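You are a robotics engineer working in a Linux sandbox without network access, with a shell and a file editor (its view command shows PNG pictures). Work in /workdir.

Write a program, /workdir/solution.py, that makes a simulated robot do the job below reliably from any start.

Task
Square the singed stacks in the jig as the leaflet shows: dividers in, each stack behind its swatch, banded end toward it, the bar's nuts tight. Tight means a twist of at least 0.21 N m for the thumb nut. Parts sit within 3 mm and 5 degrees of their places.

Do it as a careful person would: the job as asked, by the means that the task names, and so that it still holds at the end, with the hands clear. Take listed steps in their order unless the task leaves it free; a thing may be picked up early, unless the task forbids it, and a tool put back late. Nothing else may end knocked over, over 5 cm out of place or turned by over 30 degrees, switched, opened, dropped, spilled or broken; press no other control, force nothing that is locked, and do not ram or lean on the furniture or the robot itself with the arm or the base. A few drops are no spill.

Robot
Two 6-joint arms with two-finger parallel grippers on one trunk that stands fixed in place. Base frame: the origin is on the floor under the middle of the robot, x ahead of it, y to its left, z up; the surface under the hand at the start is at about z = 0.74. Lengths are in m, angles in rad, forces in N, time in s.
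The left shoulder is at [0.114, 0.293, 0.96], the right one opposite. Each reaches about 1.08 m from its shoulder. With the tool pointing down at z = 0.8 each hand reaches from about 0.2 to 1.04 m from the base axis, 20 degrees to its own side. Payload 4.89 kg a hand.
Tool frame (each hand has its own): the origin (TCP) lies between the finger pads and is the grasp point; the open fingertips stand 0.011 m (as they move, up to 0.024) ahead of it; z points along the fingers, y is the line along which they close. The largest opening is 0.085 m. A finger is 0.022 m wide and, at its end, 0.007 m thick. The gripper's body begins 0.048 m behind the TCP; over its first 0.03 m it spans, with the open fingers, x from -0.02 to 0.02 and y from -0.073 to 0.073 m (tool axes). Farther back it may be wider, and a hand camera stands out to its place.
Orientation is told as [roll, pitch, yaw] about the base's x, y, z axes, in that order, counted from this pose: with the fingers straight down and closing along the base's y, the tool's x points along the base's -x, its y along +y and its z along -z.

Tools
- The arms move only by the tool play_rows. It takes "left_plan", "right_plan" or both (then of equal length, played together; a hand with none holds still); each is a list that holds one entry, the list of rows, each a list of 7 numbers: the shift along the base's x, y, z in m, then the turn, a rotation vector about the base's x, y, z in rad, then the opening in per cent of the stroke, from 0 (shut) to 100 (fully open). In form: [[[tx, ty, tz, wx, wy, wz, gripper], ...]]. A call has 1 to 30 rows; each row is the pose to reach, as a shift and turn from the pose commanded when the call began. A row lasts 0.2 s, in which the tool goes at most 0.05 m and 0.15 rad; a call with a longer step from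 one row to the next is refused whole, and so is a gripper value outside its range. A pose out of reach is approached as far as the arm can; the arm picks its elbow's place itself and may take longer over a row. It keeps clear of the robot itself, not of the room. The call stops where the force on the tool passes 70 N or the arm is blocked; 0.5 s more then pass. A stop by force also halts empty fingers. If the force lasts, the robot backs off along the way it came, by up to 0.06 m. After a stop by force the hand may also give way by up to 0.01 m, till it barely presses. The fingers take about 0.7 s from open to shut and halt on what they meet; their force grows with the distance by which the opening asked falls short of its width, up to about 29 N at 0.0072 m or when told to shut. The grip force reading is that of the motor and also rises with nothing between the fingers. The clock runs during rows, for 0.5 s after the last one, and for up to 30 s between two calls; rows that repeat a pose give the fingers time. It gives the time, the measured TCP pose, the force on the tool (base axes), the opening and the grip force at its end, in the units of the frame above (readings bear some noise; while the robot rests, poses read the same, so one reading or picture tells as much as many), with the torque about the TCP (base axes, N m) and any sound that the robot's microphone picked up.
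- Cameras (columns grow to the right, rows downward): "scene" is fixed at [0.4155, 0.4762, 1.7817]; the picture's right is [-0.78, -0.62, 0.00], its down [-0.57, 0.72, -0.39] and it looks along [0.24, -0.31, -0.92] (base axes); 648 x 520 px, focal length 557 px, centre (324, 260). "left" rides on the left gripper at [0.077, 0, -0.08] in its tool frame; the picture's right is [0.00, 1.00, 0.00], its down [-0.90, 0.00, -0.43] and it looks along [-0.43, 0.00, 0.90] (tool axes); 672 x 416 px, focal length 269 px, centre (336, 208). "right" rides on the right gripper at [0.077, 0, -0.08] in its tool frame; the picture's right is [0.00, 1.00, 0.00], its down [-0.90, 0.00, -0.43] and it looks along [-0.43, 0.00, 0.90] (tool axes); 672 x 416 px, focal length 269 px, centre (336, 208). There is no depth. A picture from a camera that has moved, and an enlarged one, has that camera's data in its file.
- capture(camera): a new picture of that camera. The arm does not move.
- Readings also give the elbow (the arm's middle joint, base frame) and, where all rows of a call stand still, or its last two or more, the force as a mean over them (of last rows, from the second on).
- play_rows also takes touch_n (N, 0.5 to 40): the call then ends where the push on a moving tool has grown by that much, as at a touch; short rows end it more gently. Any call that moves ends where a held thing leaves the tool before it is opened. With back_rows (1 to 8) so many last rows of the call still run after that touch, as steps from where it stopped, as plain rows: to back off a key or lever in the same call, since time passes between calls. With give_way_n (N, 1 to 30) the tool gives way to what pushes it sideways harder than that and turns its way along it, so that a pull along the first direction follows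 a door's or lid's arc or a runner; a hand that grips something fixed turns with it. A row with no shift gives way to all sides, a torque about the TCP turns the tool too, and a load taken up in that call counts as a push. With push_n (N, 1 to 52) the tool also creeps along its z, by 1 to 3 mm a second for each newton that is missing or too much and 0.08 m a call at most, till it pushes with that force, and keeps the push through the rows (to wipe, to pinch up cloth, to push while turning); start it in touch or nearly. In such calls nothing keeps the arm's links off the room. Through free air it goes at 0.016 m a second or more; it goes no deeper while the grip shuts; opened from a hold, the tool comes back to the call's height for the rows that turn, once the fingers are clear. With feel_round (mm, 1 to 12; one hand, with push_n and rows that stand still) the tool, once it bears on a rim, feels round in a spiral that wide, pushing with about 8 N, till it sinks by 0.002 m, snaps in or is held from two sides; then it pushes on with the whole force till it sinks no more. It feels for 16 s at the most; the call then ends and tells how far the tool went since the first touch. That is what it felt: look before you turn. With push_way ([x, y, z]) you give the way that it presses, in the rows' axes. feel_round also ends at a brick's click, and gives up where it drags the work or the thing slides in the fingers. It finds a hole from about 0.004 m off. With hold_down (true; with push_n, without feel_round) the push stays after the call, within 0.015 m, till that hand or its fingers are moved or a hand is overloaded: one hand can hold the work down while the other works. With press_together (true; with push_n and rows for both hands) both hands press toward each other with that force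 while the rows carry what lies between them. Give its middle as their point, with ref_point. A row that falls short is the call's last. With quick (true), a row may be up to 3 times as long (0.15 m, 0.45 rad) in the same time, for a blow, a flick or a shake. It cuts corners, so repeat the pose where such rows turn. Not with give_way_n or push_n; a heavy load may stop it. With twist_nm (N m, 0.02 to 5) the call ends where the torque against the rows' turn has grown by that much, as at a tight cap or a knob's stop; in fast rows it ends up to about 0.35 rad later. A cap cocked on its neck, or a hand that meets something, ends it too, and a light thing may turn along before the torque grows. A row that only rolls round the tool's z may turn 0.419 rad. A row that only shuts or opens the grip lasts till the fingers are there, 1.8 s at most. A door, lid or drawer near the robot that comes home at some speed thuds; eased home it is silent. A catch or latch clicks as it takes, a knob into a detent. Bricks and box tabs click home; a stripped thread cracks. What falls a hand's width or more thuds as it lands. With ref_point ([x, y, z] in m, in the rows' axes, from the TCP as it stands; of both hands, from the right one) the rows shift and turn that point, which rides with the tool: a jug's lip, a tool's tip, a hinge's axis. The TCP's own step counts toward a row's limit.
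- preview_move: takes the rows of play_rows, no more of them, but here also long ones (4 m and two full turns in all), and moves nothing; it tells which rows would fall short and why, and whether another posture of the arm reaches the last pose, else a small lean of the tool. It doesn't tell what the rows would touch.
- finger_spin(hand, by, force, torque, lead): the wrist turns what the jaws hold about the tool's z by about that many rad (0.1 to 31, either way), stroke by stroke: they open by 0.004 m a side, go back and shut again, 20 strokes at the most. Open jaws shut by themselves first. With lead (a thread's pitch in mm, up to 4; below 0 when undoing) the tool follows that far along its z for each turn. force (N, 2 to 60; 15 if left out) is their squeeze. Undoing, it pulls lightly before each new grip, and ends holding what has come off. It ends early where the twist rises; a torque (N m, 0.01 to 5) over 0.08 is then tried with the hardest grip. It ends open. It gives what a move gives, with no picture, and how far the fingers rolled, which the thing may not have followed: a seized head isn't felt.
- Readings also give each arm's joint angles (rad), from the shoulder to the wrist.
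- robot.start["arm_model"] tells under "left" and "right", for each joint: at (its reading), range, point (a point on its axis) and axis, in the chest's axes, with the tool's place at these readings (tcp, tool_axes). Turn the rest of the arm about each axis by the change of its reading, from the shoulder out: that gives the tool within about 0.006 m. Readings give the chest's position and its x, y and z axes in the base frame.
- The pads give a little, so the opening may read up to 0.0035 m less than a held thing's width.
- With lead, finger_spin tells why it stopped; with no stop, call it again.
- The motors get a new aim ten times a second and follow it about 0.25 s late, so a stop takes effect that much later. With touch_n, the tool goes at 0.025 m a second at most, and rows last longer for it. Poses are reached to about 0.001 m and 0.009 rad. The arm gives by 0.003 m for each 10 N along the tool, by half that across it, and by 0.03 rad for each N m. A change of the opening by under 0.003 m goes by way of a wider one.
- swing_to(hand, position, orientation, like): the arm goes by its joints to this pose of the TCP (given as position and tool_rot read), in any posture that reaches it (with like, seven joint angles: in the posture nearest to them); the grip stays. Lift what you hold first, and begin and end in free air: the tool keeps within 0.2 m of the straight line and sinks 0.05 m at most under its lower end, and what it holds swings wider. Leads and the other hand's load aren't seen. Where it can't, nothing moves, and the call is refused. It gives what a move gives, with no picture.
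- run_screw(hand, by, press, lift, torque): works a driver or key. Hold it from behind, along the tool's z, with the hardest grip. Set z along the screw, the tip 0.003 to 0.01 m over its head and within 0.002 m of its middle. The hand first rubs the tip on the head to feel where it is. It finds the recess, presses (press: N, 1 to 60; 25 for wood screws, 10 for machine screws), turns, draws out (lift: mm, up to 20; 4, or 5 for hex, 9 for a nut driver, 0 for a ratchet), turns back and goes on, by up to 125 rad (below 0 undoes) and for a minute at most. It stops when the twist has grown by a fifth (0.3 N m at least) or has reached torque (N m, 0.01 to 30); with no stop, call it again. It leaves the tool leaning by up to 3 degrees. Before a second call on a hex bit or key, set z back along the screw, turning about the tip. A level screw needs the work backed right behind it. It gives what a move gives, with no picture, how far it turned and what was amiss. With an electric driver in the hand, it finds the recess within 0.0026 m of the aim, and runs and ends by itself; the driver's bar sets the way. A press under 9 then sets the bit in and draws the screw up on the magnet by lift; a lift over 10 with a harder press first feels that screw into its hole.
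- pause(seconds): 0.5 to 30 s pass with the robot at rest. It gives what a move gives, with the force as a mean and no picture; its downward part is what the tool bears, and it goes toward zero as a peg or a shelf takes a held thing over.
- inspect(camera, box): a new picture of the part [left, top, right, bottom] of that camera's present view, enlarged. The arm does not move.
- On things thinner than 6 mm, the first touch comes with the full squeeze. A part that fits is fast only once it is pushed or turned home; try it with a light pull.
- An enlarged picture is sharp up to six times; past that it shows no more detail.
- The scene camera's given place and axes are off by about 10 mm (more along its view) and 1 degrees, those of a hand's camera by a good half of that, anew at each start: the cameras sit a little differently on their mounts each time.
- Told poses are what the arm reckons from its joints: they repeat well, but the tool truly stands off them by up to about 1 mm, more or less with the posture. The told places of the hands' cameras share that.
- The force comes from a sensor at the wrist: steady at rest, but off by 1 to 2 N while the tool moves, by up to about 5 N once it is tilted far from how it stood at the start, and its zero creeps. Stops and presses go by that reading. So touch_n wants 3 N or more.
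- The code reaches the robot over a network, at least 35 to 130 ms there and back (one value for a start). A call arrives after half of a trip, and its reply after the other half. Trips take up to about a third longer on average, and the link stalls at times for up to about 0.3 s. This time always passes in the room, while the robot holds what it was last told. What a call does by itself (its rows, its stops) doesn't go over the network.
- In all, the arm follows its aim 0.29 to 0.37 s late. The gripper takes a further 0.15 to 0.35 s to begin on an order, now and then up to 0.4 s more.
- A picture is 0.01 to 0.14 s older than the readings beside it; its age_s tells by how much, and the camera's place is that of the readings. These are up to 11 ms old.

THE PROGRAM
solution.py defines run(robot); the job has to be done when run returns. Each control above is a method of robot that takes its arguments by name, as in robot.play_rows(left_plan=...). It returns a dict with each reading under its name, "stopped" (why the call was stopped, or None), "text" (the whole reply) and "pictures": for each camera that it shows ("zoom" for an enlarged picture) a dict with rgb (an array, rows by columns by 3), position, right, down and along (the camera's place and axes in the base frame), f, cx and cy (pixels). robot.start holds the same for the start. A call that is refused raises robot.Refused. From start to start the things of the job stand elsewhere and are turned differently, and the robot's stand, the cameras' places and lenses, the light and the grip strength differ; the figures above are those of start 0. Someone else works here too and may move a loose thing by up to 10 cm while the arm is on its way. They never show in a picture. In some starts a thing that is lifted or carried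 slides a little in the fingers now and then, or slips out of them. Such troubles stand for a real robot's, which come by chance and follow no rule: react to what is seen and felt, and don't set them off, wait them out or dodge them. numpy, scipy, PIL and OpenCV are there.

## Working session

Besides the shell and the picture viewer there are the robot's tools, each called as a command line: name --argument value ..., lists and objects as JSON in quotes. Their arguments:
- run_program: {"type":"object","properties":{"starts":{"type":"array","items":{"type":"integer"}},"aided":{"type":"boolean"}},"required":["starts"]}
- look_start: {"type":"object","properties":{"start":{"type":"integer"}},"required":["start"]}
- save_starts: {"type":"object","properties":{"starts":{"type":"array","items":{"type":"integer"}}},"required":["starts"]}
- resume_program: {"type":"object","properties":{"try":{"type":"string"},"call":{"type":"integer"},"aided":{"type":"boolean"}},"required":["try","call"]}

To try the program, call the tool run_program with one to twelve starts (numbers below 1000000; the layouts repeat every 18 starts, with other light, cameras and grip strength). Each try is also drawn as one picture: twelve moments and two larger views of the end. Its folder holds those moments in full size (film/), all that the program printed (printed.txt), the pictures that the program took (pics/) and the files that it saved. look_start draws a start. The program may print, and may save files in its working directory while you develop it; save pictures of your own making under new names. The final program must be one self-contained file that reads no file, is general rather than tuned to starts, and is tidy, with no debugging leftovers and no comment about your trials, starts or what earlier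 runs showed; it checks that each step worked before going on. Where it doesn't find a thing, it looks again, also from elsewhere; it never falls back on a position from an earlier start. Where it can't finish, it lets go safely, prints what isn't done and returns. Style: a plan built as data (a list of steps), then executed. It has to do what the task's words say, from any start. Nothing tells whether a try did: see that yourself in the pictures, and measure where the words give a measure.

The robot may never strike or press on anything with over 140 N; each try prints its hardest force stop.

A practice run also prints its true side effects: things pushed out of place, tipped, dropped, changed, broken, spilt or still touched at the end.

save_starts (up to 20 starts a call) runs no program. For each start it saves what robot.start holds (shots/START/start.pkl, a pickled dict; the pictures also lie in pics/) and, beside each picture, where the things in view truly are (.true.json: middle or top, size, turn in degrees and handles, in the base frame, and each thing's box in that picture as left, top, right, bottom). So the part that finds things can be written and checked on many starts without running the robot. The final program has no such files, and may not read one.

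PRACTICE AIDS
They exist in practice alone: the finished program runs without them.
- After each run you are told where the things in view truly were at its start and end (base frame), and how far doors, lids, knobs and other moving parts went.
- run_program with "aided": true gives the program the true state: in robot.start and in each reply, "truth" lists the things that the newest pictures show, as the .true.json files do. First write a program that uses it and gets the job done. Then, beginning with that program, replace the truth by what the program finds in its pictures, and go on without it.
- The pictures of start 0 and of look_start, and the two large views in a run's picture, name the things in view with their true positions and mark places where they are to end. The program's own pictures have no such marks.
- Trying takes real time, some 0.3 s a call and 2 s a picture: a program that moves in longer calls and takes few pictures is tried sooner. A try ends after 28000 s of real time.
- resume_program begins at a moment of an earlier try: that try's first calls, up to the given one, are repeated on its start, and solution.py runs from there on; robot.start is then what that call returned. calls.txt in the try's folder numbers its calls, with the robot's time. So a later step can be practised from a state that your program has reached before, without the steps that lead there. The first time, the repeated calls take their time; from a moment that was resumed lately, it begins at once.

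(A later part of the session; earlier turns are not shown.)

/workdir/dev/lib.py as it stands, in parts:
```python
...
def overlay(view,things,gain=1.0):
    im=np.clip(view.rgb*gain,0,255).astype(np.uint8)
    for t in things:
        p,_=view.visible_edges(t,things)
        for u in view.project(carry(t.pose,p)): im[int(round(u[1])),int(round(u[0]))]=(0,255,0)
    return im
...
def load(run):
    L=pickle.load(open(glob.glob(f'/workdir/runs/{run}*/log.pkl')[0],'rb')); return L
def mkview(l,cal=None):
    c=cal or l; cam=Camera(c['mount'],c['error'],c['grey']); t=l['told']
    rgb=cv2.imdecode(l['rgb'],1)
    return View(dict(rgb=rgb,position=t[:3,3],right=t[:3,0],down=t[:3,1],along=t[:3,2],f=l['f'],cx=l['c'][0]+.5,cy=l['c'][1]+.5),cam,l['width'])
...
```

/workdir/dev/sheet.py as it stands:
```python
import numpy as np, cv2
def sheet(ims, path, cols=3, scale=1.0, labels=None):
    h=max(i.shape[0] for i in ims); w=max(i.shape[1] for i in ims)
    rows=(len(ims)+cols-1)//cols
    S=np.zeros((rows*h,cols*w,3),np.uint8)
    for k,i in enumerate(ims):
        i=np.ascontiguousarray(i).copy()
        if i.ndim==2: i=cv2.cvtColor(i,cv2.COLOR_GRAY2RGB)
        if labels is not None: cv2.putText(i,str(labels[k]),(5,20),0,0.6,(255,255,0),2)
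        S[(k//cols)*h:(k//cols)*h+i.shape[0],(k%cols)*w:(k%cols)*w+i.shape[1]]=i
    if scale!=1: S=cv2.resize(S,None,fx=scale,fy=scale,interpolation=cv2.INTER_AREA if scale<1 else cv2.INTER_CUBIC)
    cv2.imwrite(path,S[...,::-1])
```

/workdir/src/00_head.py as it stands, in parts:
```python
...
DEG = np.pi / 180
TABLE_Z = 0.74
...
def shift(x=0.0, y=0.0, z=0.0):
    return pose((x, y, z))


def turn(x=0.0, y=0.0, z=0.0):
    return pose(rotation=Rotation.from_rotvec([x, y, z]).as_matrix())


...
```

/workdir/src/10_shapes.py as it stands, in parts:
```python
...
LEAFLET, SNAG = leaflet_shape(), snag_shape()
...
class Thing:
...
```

View /workdir/tmp/a.png

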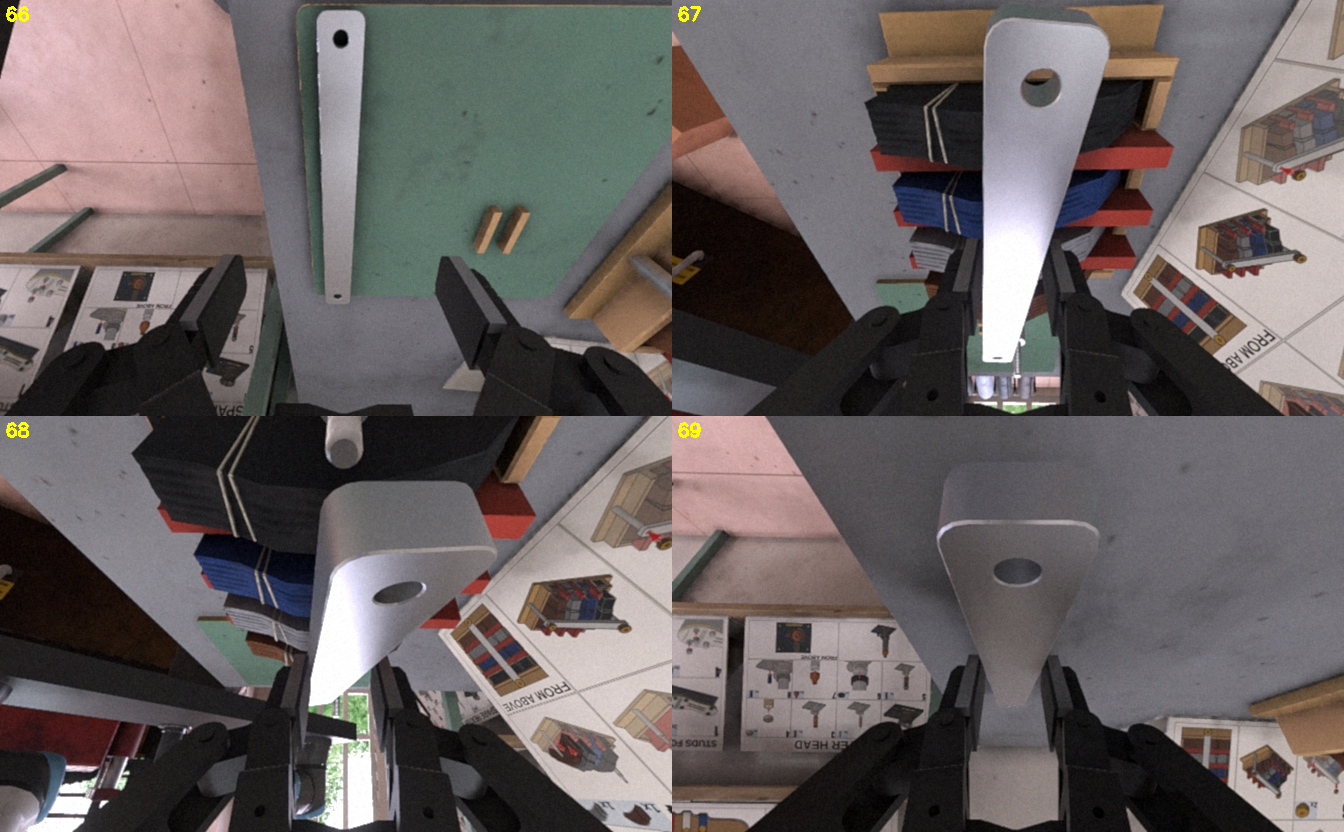

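```bash
cd /workdir && grep -l "26.8 " runs/018*/log.txt; python3 dev/brief.py 018_start23 | cut -c1-230 | head -24; grep -m3 "detect.*leaflet" runs/018_start23/log.txt | cut -c1-200; grep -B12 -m1 "load slid.* 26.8 " runs/018*/log.txt | cut -c18-170
```

```text
runs/018_start23/log.txt
runs/018_start30/log.txt
runs/018_start31/log.txt
runs/018_start32/log.txt
##### 018_start23
p72 red divider c=2.1 w=16 tip=[0 22 38] lean=10>10 seat  ** dividers into their slots: the arm was stopped on its way: stopped in row 23 (left hand): the held thing le
r81 
    H red divider v24-31 0.86[731.1 -87.7 779.8]up[0 -5 100] 0.04[775.7 -44.2 843.9]up[-0 0 100]
    H red divider v32-34 0.91[731.6 -87.8 779.9]up[-1 -5 100] 0.91[731.6 -87.8 779.9]up[-1 -5 100]
p109 red divider c=0.8 w=16 tip=[0 -24 32] lean=3>0 seat |1.00B[8.3 0.1 3.7 0 -24.7 0.3]  ** dividers into their slots: the red divider has slid too far in the fingers
r119  ? wooden jig 0.54 ? red divider 0.27 ? red divider 0.18 ? grey stack 0.47
    H red divider v37-44 0.70[696.4 -60.8 781.2]up[-0 6 100] 0.70[696.3 -60.8 781.2]up[0 -6 100]
    H red divider v45-47 0.87[696.1 -60.6 781]up[1 6 100] 0.87[696.1 -60.6 781]up[1 6 100] ? grey stack 0.47
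    H grey stack v37-44 0.83[588.1 50.2 801.7]up[-0 0 100] 0.83[588.1 50.2 801.7]up[-0 0 100] 0.83[588.1 50.2 801.7]up[-0 0 100]
    H grey stack v48-50 0.84[588.1 50.3 801.7]up[-0 0 100] 0.84[588.1 50.3 801.7]up[-0 0 100] 0.84[588.1 50.3 801.7]up[-0 0 100] ? red divider 0.27
    H red divider v37-44 0.62[737.5 180 788.7]up[0 0 100] 0.32[761.6 156.3 788.6]up[0 0 100]
    H red divider v51-53 0.59[737.5 180.1 788.7]up[0 0 100] 0.59[737.5 180.1 788.7]up[0 0 100] 0.30[737.3 180.2 795.8]up[9 -8 99] ? red divider 0.18
    H red divider v37-44 0.43[773.4 218.2 788.7]up[-0 0 100] 0.19[798.1 194 788.4]up[-0 0 100]
    H red divider v54-56 0.31[773.2 218.4 788.5]up[-0 0 100] 0.31[773.2 218.4 788.5]up[-0 0 100] 0.23[726 258.3 864.3]up[-12 99 11] ? red divider 0.20
    H red divider v37-61 0.45[773.4 218.2 788.6]up[-0 0 100] 0.45[773.4 218.2 788.6]up[-0 0 100] 0.21[798.2 194 788.4]up[-0 0 100]
    H red divider v62-64 0.32[773.3 218.5 789.1]up[-0 0 100] 0.32[773.2 218.4 788.9]up[-0 0 100] 0.32[773.2 218.4 788.8]up[-0 0 100
p187 red divider c=0.8 w=16 tip=[0 24 32] lean=4>0 seat |0.84 |0.98  ** dividers into their slots: the jig is not where it was
r200 |0.99[-0.9 0.1 2.5 -0 3.1 -0] |0.99[-0.9 0.1 2.5 -0.1 3 -0]  ? wooden jig 0.53 ? red divider 0.60 ? red divider 0.18
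    H red divider v70-77 0.93[696.2 -60.3 781.3]up[0 -6 100] 0.93[696.2 -60.3 781.3]up[-0 6 100]
    H red divider v78-80 0.94[696.3 -60.5 781]up[-1 -6 100] 0.94[696.3 -60.5 781.1]up[-1 -6 100] ? red divider 0.18
    H red divider v70-77 0.42[773.3 218.5 788.7]up[-0 0 100] 0.41[773.4 218.5 788.7]up[-0 0 100] 0.19[798.7 193.5 788.6]up[-0 -0 10
    H red divider v81-83 0.31[773.4 218.6 789.2]up[-0 -0 100] 0.31[773.4 218.6 789.2]up[-0 -0 100] 0.23[723.3 258.3 864.4]up[-17 98 ? red divider 0.20
    H red divider v70-88 0.45[773.4 218.5 788.5]up[0 -0 100] 0.21[798.6 193.6 788.5]up[-0 -0 100]
  detect 5.2s white leaflet 0.66[1154.5  -79.1  877.1]50 0.65[1153.5  -78.4  877.1]50 0.60[975.9  52.  873.5]-133 0.48[1176.1  -67.5  873.1]48
log.txt-   [1158] t=3976 play l [3]  p=[750.6 -84.7 890.5] w=25.2 F=[0.7 0.7 0.2] T=[-10.   8.   4.]  
log.txt-   [1159] t=3978 play l [4]  p=[750.6 -84.7 890.4] w=25.2 F=[ 0.7  0.5 -0.1] T=[-8.  9.  3.]  
log.txt-   [1160] t=3982 play l [18] {'touch_n': 6} p=[747.2 -81.7 800.4] w=25.2 F=[ 1.1  0.4 -0.1] T=[-7. 17.  4.]  
log.txt-   [1161] t=3984 play l [4]  p=[747.2 -81.7 800.5] w=16.0 F=[0.9 0.8 0.1] T=[-12.  12.   4.]  
log.txt-   [1162] t=3986 play l [8] {'touch_n': 12} p=[747.3 -81.9 835.6] w=16.0 F=[ 1.3  0.8 -1.6] T=[-13.  13.   2.]  
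log.txt-  route 0.5s n=112
log.txt-   [1163] t=3993 play l [30]  p=[698.5 -57.3 835.6] w=16.0 F=[ 1.   0.6 -1.1] T=[-9. 17.  1.]  
log.txt-   [1164] t=4000 play l [30]  p=[738.2  98.7 869.1] w=16.0 F=[-1.2  0.9  3.1] T=[-34.   9.  -3.]  
log.txt-   [1165] t=4001 play l [4]  p=[740.7 102.2 860.3] w=16.0 F=[ 1.2  1.1 -0.8] T=[-14.  10.   3.]  
log.txt-   [1166] pic 411
log.txt-  fit red divider v[411] sup=0.50 tint=0.83 d=[ 0.3 -1.4 -3.3 -1.   0.  -0.1]
log.txt-  best_fit 0.8s red divider v[411] sup=0.96 crisp=0.85
log.txt:  load slid [ 1.2  0.2 26.8 -0.   7.4  0.1] jigsup=0.40
```

View /workdir/runs/018_start23/film.png

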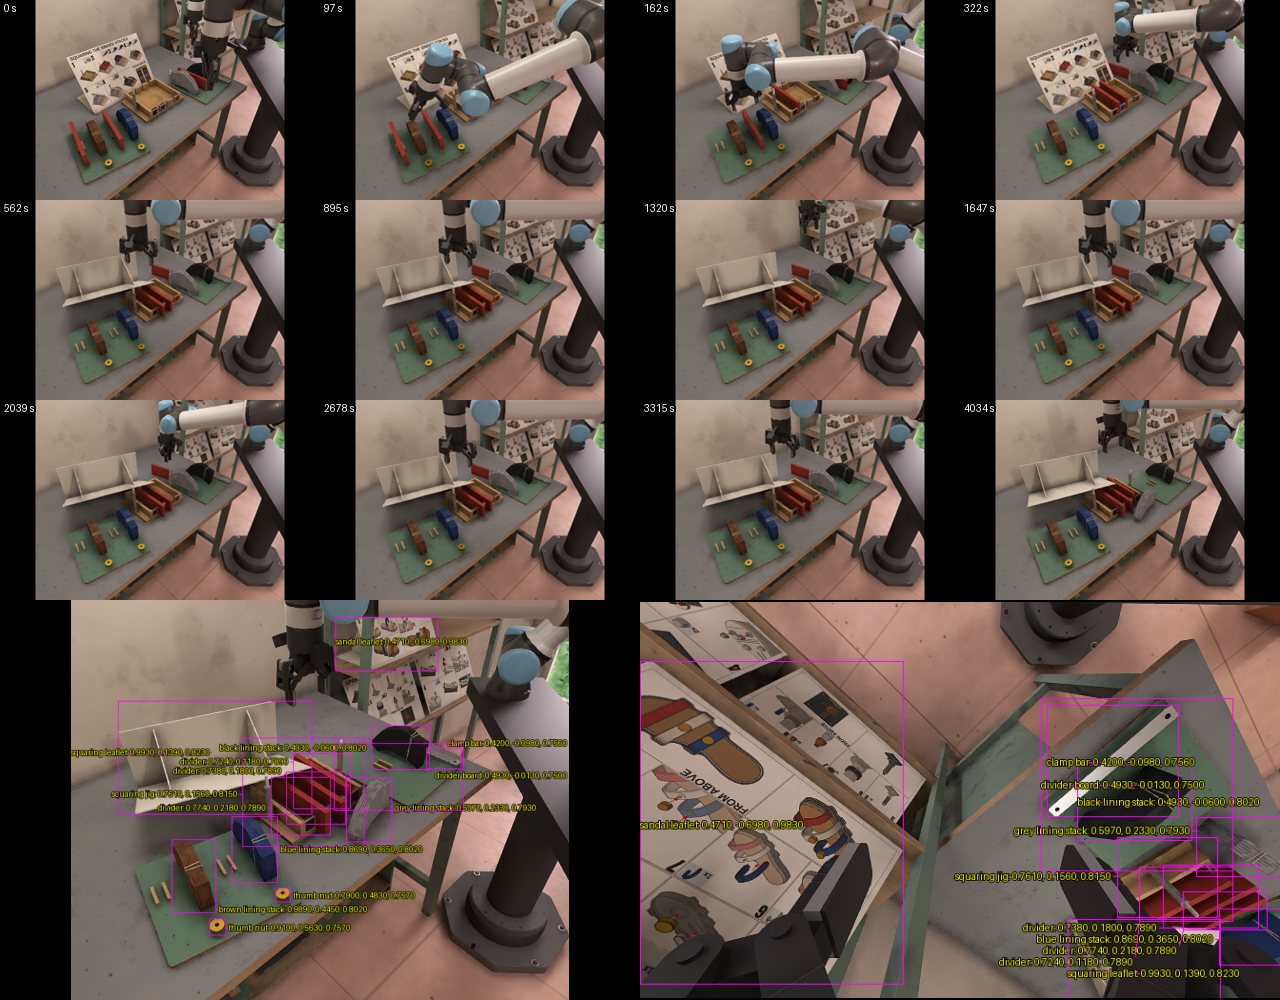

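```bash
cd /workdir/dev && cat > t13.py <<'E'
from lib import *
ims=[]
for run,p,ids in (('018_start24',(0.947,-0.05,-144),(2,4,5)),('018_start31',(0.851,-0.076,-137),(2,3,6))):
    L=load(run)
    for i in ids:
        v=mkview(L[i],L[-1]); t=Thing(LEAFLET,'white',shift(*p[:2],TABLE_Z)@turn(z=p[2]*DEG)); ims.append(overlay(v,[t]))
sheet(ims,'/workdir/tmp/a.png',cols=3,scale=0.9)
E
python3 t13.py; grep -h "detect.*leaflet" ../runs/01[678]*/log.txt | cut -c28-170
```

```text
 0.87[1049.6   42.9  871.8]-125 0.87[1049.6   42.9  871.8]-125 0.62[1066.5   35.8  867.1]-125 0.60[1058.5   50.1  868.8]-126
 0.65[888.8 -39.3 871.8]-134 0.56[891.4 -42.3 876.9]-134 0.41[966.   35.2 876.9]-134 0.29[1023.2 -198.9  871.1]-136
 0.50[978.  -42.9 871.6]-130 0.46[982.3 -47.2 878.2]-130 0.38[1189.8 -134.9  872.9]-128 0.34[1171.4 -157.5  875.6]-133
 0.75[949.5  24.3 869.5]-141 0.75[949.5  24.3 869.4]-141 0.61[1032.8   91.9  881.3]-141 0.61[1032.9   91.9  881.3]-141
t 0.35[863.6 -82.1 872.9]-140 0.28[ 964.  -258.4  871.9]-141 0.27[ 981.  -175.5  879.1]-137 0.26[ 922.1 -305.6  862.8]-139
 0.62[889.  -21.1 870.4]-147 0.60[890.2 -23.  878.2]-147 0.45[978.6  38.6 881.6]-147 0.27[1008.3 -175.3  867.4]-146
 0.47[882.7  -4.6 877.6]-142 0.34[969.4  64.3 878.6]-142 0.27[1004.4 -149.4  870.8]-142 0.24[927.9  32.9 879.4]-142
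 0.60[1014.3  -66.3  868.1]-132 0.59[1014.3  -66.3  868.1]-132 0.58[1003.3  -57.5  879.3]-135 0.54[1083.6   11.6  881.4]-137
 0.71[925.5 -73.5 872. ]-127 0.71[925.5 -73.6 872.1]-127 0.71[925.5 -73.5 871.9]-127 0.40[956.1 -26.3 873.9]-127
 0.70[975.4 -17.5 872.5]-138 0.70[975.4 -17.5 872.5]-138 0.49[1052.1   58.   875.6]-139 0.34[1060.5   35.2  877.8]46
 0.56[928.3 -76.5 874. ]-127 0.56[927.6 -76.6 876.5]-127 0.56[927.5 -76.6 876.2]-127 0.34[1113.5 -197.8  874.9]-128
 0.78[884.9 -96.  871.7]-141 0.78[884.9 -96.  871.7]-141 0.78[884.9 -96.  871.7]-141 0.44[968.5 -29.3 870.3]-141
 0.92[1046.9   45.3  876.1]-125 0.92[1046.9   45.2  876. ]-125 0.75[1058.    62.4  877. ]-125 0.63[1085.6   86.5  870.1]-126
 0.62[955.3 -62.2 876.1]-133 0.44[ 983.7 -111.3  868.3]44 0.41[968.6 -75.8 868.2]-132 0.39[969.6 -77.3 866.3]-133
 0.66[1154.5  -79.1  877.1]50 0.65[1153.5  -78.4  877.1]50 0.60[975.9  52.  873.5]-133 0.48[1176.1  -67.5  873.1]48
 0.67[948.1 -50.2 876.3]-143 0.67[948.1 -50.2 876.3]-143 0.54[956.4 -56.1 877.4]-142 0.45[1034.2   13.5  876. ]-144
 0.77[945.7  29.2 874.1]-141 0.77[945.7  29.2 874.1]-141 0.63[1029.5   96.3  873.5]-141 0.63[1029.5   96.3  873.6]-141
 0.46[855.2 -84.4 869. ]-139 0.34[843.7 -61.2 878.6]-134 0.34[ 900.8 -259.   872. ]-136 0.27[1076.  -115.7  869.2]51
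 0.59[886.  -16.5 875.2]-147 0.58[886.  -16.5 875.3]-147 0.51[1037.6 -209.2  873.2]43 0.44[930.   18.5 878.5]-147
```

View /workdir/tmp/a.png

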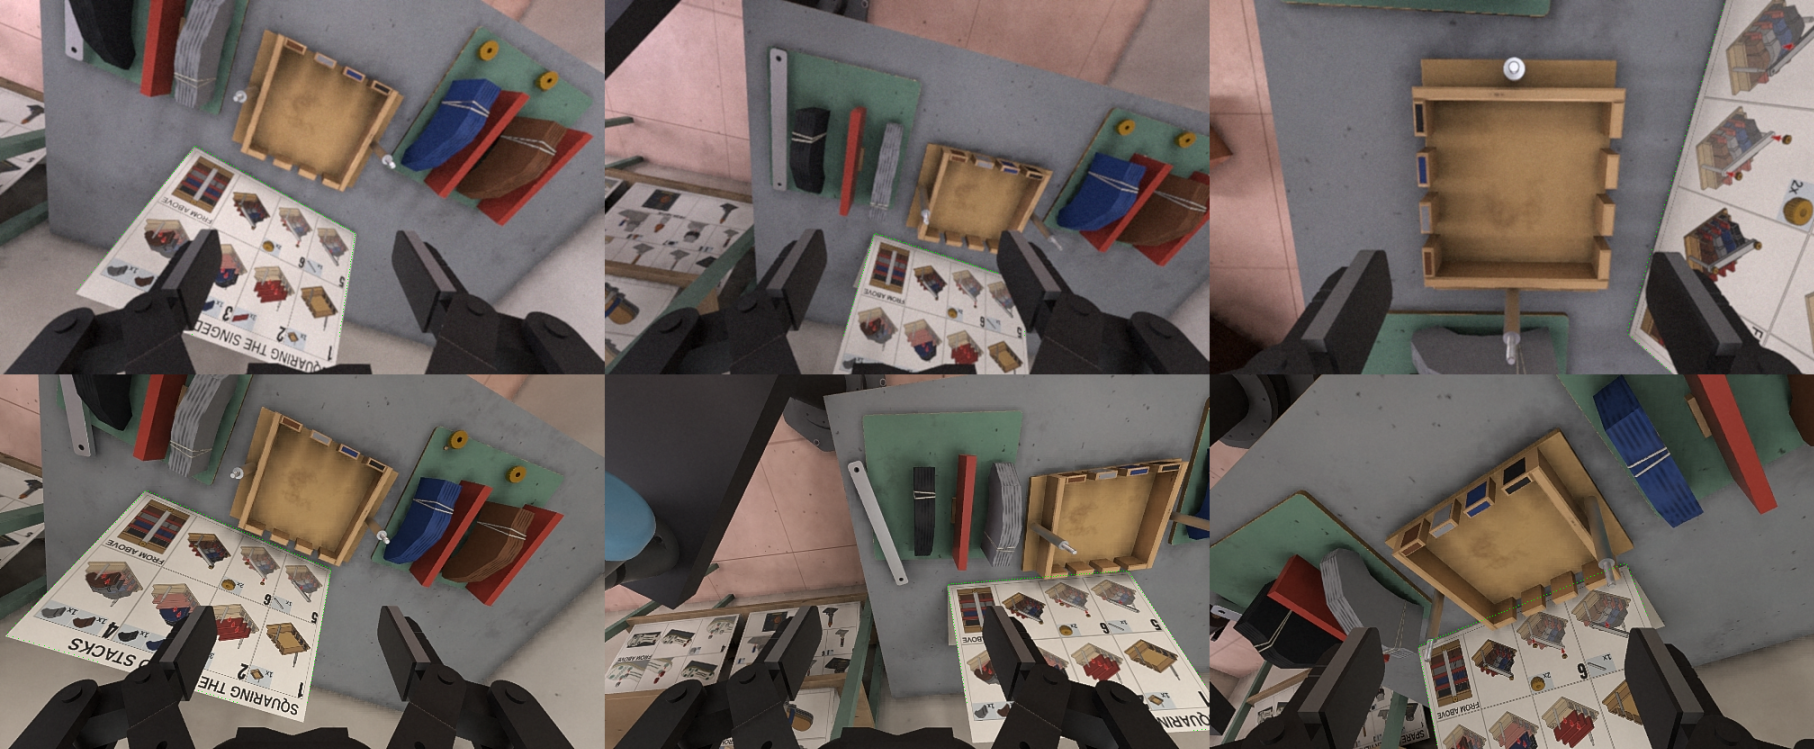

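```bash
cd /workdir && ls && wc -l src/* && cat src/00_head.py src/10_shapes.py
```

```text
bak
build.sh
dev
pics
runs
shots
solution.py
src
start0
tmp
  121 src/00_head.py
  256 src/10_shapes.py
  455 src/20_vision.py
  140 src/25_hunt.py
  113 src/30_arm.py
  250 src/40_plan.py
   76 src/45_route.py
  539 src/50_job.py
 1950 total
"""Squares the singed stacks in the jig: dividers, stacks, clamp bar, thumb nuts.

The left arm does the work. Things are found by matching their shapes to the
edges and colours in its camera's pictures. Poses are 4 x 4 matrices in the
base frame; lengths are in m and angles in rad unless a name says otherwise.
"""
import contextlib
import functools
import itertools
from dataclasses import dataclass, field, replace

import cv2
import numpy as np
from scipy.ndimage import maximum_filter1d
from scipy.spatial import ConvexHull
from scipy.spatial.transform import Rotation

MM = 0.001
DEG = np.pi / 180
TABLE_Z = 0.74
BOARD, GUIDES = 8.5 * MM, 20.5 * MM
UP = np.array([0.0, 0.0, 1.0])


class Setback(Exception):
    """An attempt went wrong in a way that a fresh look and a new attempt may mend."""


class GiveUp(Exception):
    """The job cannot be carried on."""


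# ---------------------------------------------------------------- geometry

def pose(position=(0, 0, 0), rotation=None):
    matrix = np.eye(4)
    matrix[:3, 3] = position
    if rotation is not None:
        matrix[:3, :3] = rotation
    return matrix


def shift(x=0.0, y=0.0, z=0.0):
    return pose((x, y, z))


def turn(x=0.0, y=0.0, z=0.0):
    return pose(rotation=Rotation.from_rotvec([x, y, z]).as_matrix())


def inverse(matrix):
    return pose(-matrix[:3, 3] @ matrix[:3, :3], matrix[:3, :3].T)


def raised(matrix, height):
    """The same pose at this height, unless it is higher already."""
    return shift(z=max(height - matrix[2, 3], 0)) @ matrix


def carry(matrix, points):
    return np.asarray(points) @ matrix[:3, :3].T + matrix[:3, 3]


def carry_each(matrices, points):
    """The points as each of many poses carries them."""
    return points @ matrices[:, :3, :3].transpose(0, 2, 1) + matrices[:, None, :3, 3]


def rotvec(matrix):
    return Rotation.from_matrix(matrix[:3, :3]).as_rotvec()


def twist(vector):
    """The pose given by a shift (first three numbers) and a rotation vector."""
    return shift(*vector[:3]) @ turn(*vector[3:])


def twists(vectors):
    places = np.tile(np.eye(4), (len(vectors), 1, 1))
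    places[:, :3, 3], places[:, :3, :3] = vectors[:, :3], Rotation.from_rotvec(vectors[:, 3:]).as_matrix()
    return places


def about(point, motions):
    """The motions, made about this point instead of the origin."""
    return shift(*point) @ motions @ shift(*-np.asarray(point))


def untwist(matrix):
    return np.r_[matrix[:3, 3], rotvec(matrix)]


def heading(matrix):
    return np.arctan2(matrix[1, 0], matrix[0, 0])


def upright(matrix):
    return matrix[2, 2] > np.cos(3 * DEG)


def unit(vectors):
    return vectors / np.maximum(np.linalg.norm(vectors, axis=-1, keepdims=True), 1e-12)


def wrap(angle):
    return (angle + np.pi) % (2 * np.pi) - np.pi


def depth_inside(outline, points):
    """How far inside a convex outline on the level the points lie."""
    return -(points[..., :2] @ outline.equations[:, :2].T + outline.equations[:, 2]).max(-1)


def span(half, step):
    count = int(round(half / step))
    return np.arange(-count, count + 1) * step


POINTING_DOWN = pose(rotation=np.diag([-1.0, 1.0, -1.0]))


# ------------------------------------------------- shapes (drawn up in mm)

def block(*ranges):
    return np.array(list(itertools.product(*ranges)), float)


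def ring(x, y, z, radius, sides=16):
    angles = np.arange(sides) * 2 * np.pi / sides
    radius = radius / np.cos(np.pi / sides) ** 0.67
    return np.c_[x + radius * np.cos(angles), y + radius * np.sin(angles), np.full(sides, z)]


def post(x, y, zs, radius):
    return np.vstack([ring(x, y, z, radius, 8) for z in zs])


def chain(corners):
    return list(zip(corners[:-1], corners[1:]))


def loop(corners):
    return chain([*corners, corners[0]])


def frame(xs, ys, z):
    return loop([(xs[0], ys[0], z), (xs[1], ys[0], z), (xs[1], ys[1], z), (xs[0], ys[1], z)])


def uprights(xs, ys, zs):
    return [((x, y, zs[0]), (x, y, zs[1])) for x in xs for y in ys]


def along(segments, step):
    """Points spread along the segments, and the segments' directions there."""
    points, tangents = [], []
    for start, end in np.array(segments, float):
        count = max(1, int(np.linalg.norm(end - start) / step))
        points.append(start + np.outer((np.arange(count) + 0.5) / count, end - start))
        tangents.append(np.tile(unit(end - start), (count, 1)))
    return np.vstack(points) * MM, np.vstack(tangents)


def skin(clouds, step):
    """Points about a step apart on the hulls of the clouds."""
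    points = []
    for cloud in clouds:
        for triangle in cloud[ConvexHull(cloud).simplices]:
            count = int(1.5 * np.linalg.norm(triangle - np.roll(triangle, 1, 0), axis=1).max() / step) + 1
            shares = np.indices((count + 1, count + 1)).reshape(2, -1).T / count
            shares = shares[shares.sum(1) < 1.0001]
            points.append(np.c_[shares, 1 - shares.sum(1)] @ triangle)
    points = np.vstack(clouds + points)
    return points[np.unique(np.floor(points / step), axis=0, return_index=True)[1]] * MM


class Solids:
    """Convex pieces, for telling what they hide and how near a point comes to them."""

    def __init__(self, clouds):
        self.clouds, self.corners = [cloud * MM for cloud in clouds], np.vstack(clouds) * MM
        faces = [np.unique(ConvexHull(cloud * MM).equations.round(7), axis=0) for cloud in clouds]
        most = max(map(len, faces))
        self.planes = np.array([np.resize(face, (most, 4)) for face in faces], np.float32)

    def heights(self, points):
        points = np.asarray(points, np.float32)
        return np.tensordot(points, self.planes[..., :3], (-1, -1)) + self.planes[..., 3]

    def distance(self, points):
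        return self.heights(points).max(-1).min(-1)

    def hide(self, points, eye, skin):
        """Which points the pieces, grown by skin, hide from the eye."""
        near, far = self.heights(points) - skin, self.heights(eye) - skin
        with np.errstate(all="ignore"):
            cut = near / (near - far)
        enter = np.where((near > 0) & (far <= 0), cut, 0).max(-1)
        leave = np.where((near <= 0) & (far > 0), cut, 1).min(-1)
        return ((enter < leave) & ~((near > 0) & (far > 0)).any(-1)).any(-1)


class Shape:
    """Solid pieces, coloured spots, and edges: those on top, those at the sides, and those that show once it has tipped."""

    def __init__(self, name, clouds, spots, top_edges, side_edges, under_edges=(), step=3.0, period=360):
        self.name, self.period, self.reversible = name, period, period == 180
        self.solids, self.skin = Solids(clouds), skin(clouds, 3 * step)
        self.edges = along(top_edges + side_edges, step)
        self.all_edges = along([*top_edges, *side_edges, *under_edges], step)
        self.outline = along(top_edges, 4 * step)
        self.spots = np.array(spots, float) * MM
        self.low, self.high = self.solids.corners.min(0), self.solids.corners.max(0)
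        self.middle = (self.low + self.high) / 2
        lattice = block(*np.linspace(self.low, self.high, 9)[1:-1].T)
        self.core = np.vstack([lattice[self.solids.distance(lattice) < 0], self.spots - (0, 0, 3 * MM)])


PITCH, SLOT, FLOOR, WALL, SHOULDER, STUD_TIP = 52.45, 16.95, 12.4, 55.4, 120.0, 150.0
BAYS = [-1.5 * PITCH, -0.5 * PITCH, 0.5 * PITCH, 1.5 * PITCH]
SLOTS = [-PITCH, 0.0, PITCH]
STUDS = [(-123.0, -4.0), (123.0, -4.0)]
HUB = 5.5


def jig_shape():
    """x runs from stud to stud, the swatches are on the -y wall, z = 0 is the table."""
    base, brim = ((-136.8, 136.8), (-103, 103)), WALL - 2
    clouds = [block(*base, (0, FLOOR))]
    top = [edge for edge in frame(*base, FLOOR) if edge[0][0] == edge[1][0]]
    other = [edge for edge in frame(*base, FLOOR) if edge not in top]
    spots = [(x, y, FLOOR) for x in (-50, 0, 50) for y in (-40, 0, 40)]
    for side in (-1, 1):
        clouds.append(block((side * 96.4, side * 108.4), (-103, 103), (FLOOR, brim)))
        top += [((side * 96.4, -90, brim), (side * 96.4, 90, brim)),
                ((side * 106.4, -100, WALL), (side * 106.4, 100, WALL))]
        spots += [(side * 102, y, WALL) for y in (-80, -40, 40, 80)]
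        for bay in BAYS:
            xs, ys = (bay - (PITCH - SLOT) / 2, bay + (PITCH - SLOT) / 2), (side * 91, side * 103)
            clouds.append(block(xs, ys, (FLOOR, brim)))
            other += uprights([x for x in xs if abs(x) < 90], ys, (FLOOR, brim))
            if side > 0:
                top += [edge for edge in frame(xs, ys, brim) if abs(edge[0][0] + edge[1][0]) < 180]
                spots.append((bay, 97, WALL))
    for bay in BAYS:
        top += frame((bay - 14.05, bay + 14.05), (-101, -93), WALL + 0.2)
        other += loop([(bay + x, -103.8, z) for x, z in ((-14, 21.4), (14, 21.4), (14, 51.1), (-14, 51.1))])
    for x, y in STUDS:
        clouds += [post(x, y, (FLOOR, SHOULDER), 7.8), post(x, y, (SHOULDER, STUD_TIP - 1), 4)]
        top += loop(ring(x, y, SHOULDER, 8, 8))
        other += loop(ring(x, y, STUD_TIP, 3, 8))
    return Shape("jig", clouds, spots, top, other)


def divider_shape():
    """x is the thickness, y the length, z = 0 the foot."""
    xs, ys = (-8, 8), (-103, 103)
    return Shape("divider", [block(xs, ys, (0, 69.8))], [(0, y, 69.8) for y in range(-96, 97, 16)], frame(xs, ys, 69.8),
                 frame(xs, ys, 0) + uprights(xs, ys, (0, 69.8)), step=2.5, period=180)


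STACK_SIDE = [(-83.2, 0), (-88.9, 83.8), (-60.5, 89.7), (-32.6, 103.5), (-2.9, 105.7), (55.9, 75.8), (87.9, 29.9),
              (88.9, 15.9), (61.1, 0), (30.7, 19.6), (2.0, 21.8), (-26.8, 18.8), (-55.2, 11.8)]


def stack_shape():
    """x is the thickness, y the length with the band toward -y, z = 0 the feet."""
    half = 16.05
    pieces = [(0, 1, 2, 12), (12, 2, 3, 11), (11, 3, 4, 10), (10, 4, 5, 9), (9, 5, 6, 7, 8)]
    clouds = [np.array([(x, *STACK_SIDE[i]) for x in (-half, half) for i in piece]) for piece in pieces]
    top, other = [], []
    for x in (-half, half):
        corners = [(x, *corner) for corner in STACK_SIDE]
        top += chain(corners[1:7])
        other += chain(corners[6:] + corners[:2])
    across = [((-half, *corner), (half, *corner)) for corner in STACK_SIDE]
    spots = along(chain([(0, *corner) for corner in STACK_SIDE[3:7]]) + [((0, -85, 84), (0, -62, 89))], 10)[0]
    return Shape("stack", clouds, spots / MM, top + [across[1], across[6]], other + [across[i] for i in (0, 5, 7)],
                 [across[8]], step=2.5)


def bar_shape():
    """x is the width, y the length, z = 0 the underside."""
    def face(z):
        return ([((x, -131, z), (x, 131, z)) for x in (-13.95, 13.95)] + [((-9, y, z), (9, y, z)) for y in (-136.85, 136.85)]
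                + loop(ring(0, -123, z, 5.1, 12)) + loop(ring(0, 123, z, 5.1, 12)))

    return Shape("bar", [block((-14, 14), (-137, 137), (0, 14))], [(0, y, 14) for y in range(-110, 111, 20)],
                 face(14), [], face(0), period=180)


def nut_shape():
    """A knurled disc on top of a short hub; z = 0 is the hub's face."""
    def circles(*levels):
        return [edge for z, radius in levels for edge in loop(ring(0, 0, z, radius, round(1.5 * radius) + 3))]

    return Shape("nut", [post(0, 0, (HUB, 16.5), 14.5), post(0, 0, (0, HUB), 7.2)], ring(0, 0, 16.5, 9, 8),
                 circles((16.5, 14), (16.5, 4.3)), [], circles((HUB, 14), (0, 7), (0, 4.3)), step=2.0, period=1)


def leaflet_shape():
    """A card that leans back from its foot at -y."""
    def on_face(x, part):
        return x, -96.5 + 148 * part, 265 * part

    face = [on_face(-210, 0), on_face(210, 0), on_face(210, 1), on_face(-210, 1)]
    return Shape("leaflet", [np.array(face + [(-210, 96.5, 0), (210, 96.5, 0)])],
                 [on_face(x, part) for x in range(-200, 201, 50) for part in (0.02, 0.43)],
                 chain([on_face(-210, 0.6), *face[:2], on_face(210, 0.6)]),
                 chain([on_face(210, 0.6), *face[2:], on_face(-210, 0.6)]), step=6)


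def snag_shape():
    """Whatever a fingertip has met: a block just ahead of it."""
    xs, ys = (-11, 11), (-4, 4)
    return Shape("snag", [block(xs, ys, (0, 5))], [(0, 0, 0)], frame(xs, ys, 0), [])


JIG, DIVIDER, STACK, BAR, NUT = jig_shape(), divider_shape(), stack_shape(), bar_shape(), nut_shape()
LEAFLET, SNAG = leaflet_shape(), snag_shape()


def finger_reach(opening):
    """How far the fingertips stand ahead of the TCP at this opening."""
    return np.interp(opening, [0, 0.018, 0.035, 0.051, 0.07, 0.085], [24, 23.7, 22.8, 20.7, 16.2, 10.8]) * MM


def finger_pieces(opening):
    """Pads, finger backs, knuckles and links in the tool's frame, in mm."""
    inner, tip = opening / MM / 2, finger_reach(opening) / MM
    elbow = np.interp(opening, [0.018, 0.085], [-69, -89])
    clouds = []
    for side in (-1, 1):
        outlines = [(11, [(inner, tip), (inner + 8, tip), (inner, tip - 38), (inner + 8, tip - 38)]),
                    (7.5, [(inner + 8, tip - 6), (inner + 14.5, tip - 6), (inner + 8, tip - 42), (inner + 14.5, tip - 42)]),
                    (14, [(inner + 2, tip - 38), (inner + 14.5, tip - 39), (inner + 31, tip - 45), (inner + 33, tip - 52),
                          (68, elbow), (62, elbow - 7), (20, -85), (inner + 1, tip - 48)])]
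        clouds += [np.array([(x, side * y, z) for x in (-half, half) for y, z in outline]) for half, outline in outlines]
    return clouds


PALM = block((-19, 19), (-32, 32), (-85, -49))
HAND_BODY = skin([PALM, post(0, 0, (-85, -150), 39), post(0, 0, (-150, -220), 47),
                  block((30, 97), (-24, 24), (-120, -100)), block((60, 97), (-24, 24), (-120, -76)),
                  block((-58, -30), (-20, 20), (-123, -84))], 7)
JOINT_BALL = skin([np.vstack([ring(0, 0, -60 * np.sin(angle), 60 * np.cos(angle)) for angle in (0, 0.5, 1, 1.45)])], 20)


@functools.lru_cache
def hand_points(*openings_mm):
    """Points on the hand, in the tool's frame, with the fingers at each of these openings."""
    return np.vstack([skin(finger_pieces(opening * MM), 4) for opening in openings_mm] + [HAND_BODY])


@dataclass(eq=False)
class Thing:
    shape: Shape
    colour: str
    pose: np.ndarray
    seat: np.ndarray = None

    def __str__(self):
        return f"{self.colour} {self.shape.name}"

    @property
    def middle(self):
        return carry(self.pose, self.shape.middle)

    @property
    def corners(self):
        return carry(self.pose, self.shape.solids.corners)

    def distance_from(self, place):
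        """How far its farthest corner is from where it would be at another pose."""
        return np.linalg.norm(self.corners - carry(place, self.shape.solids.corners), axis=1).max()
```

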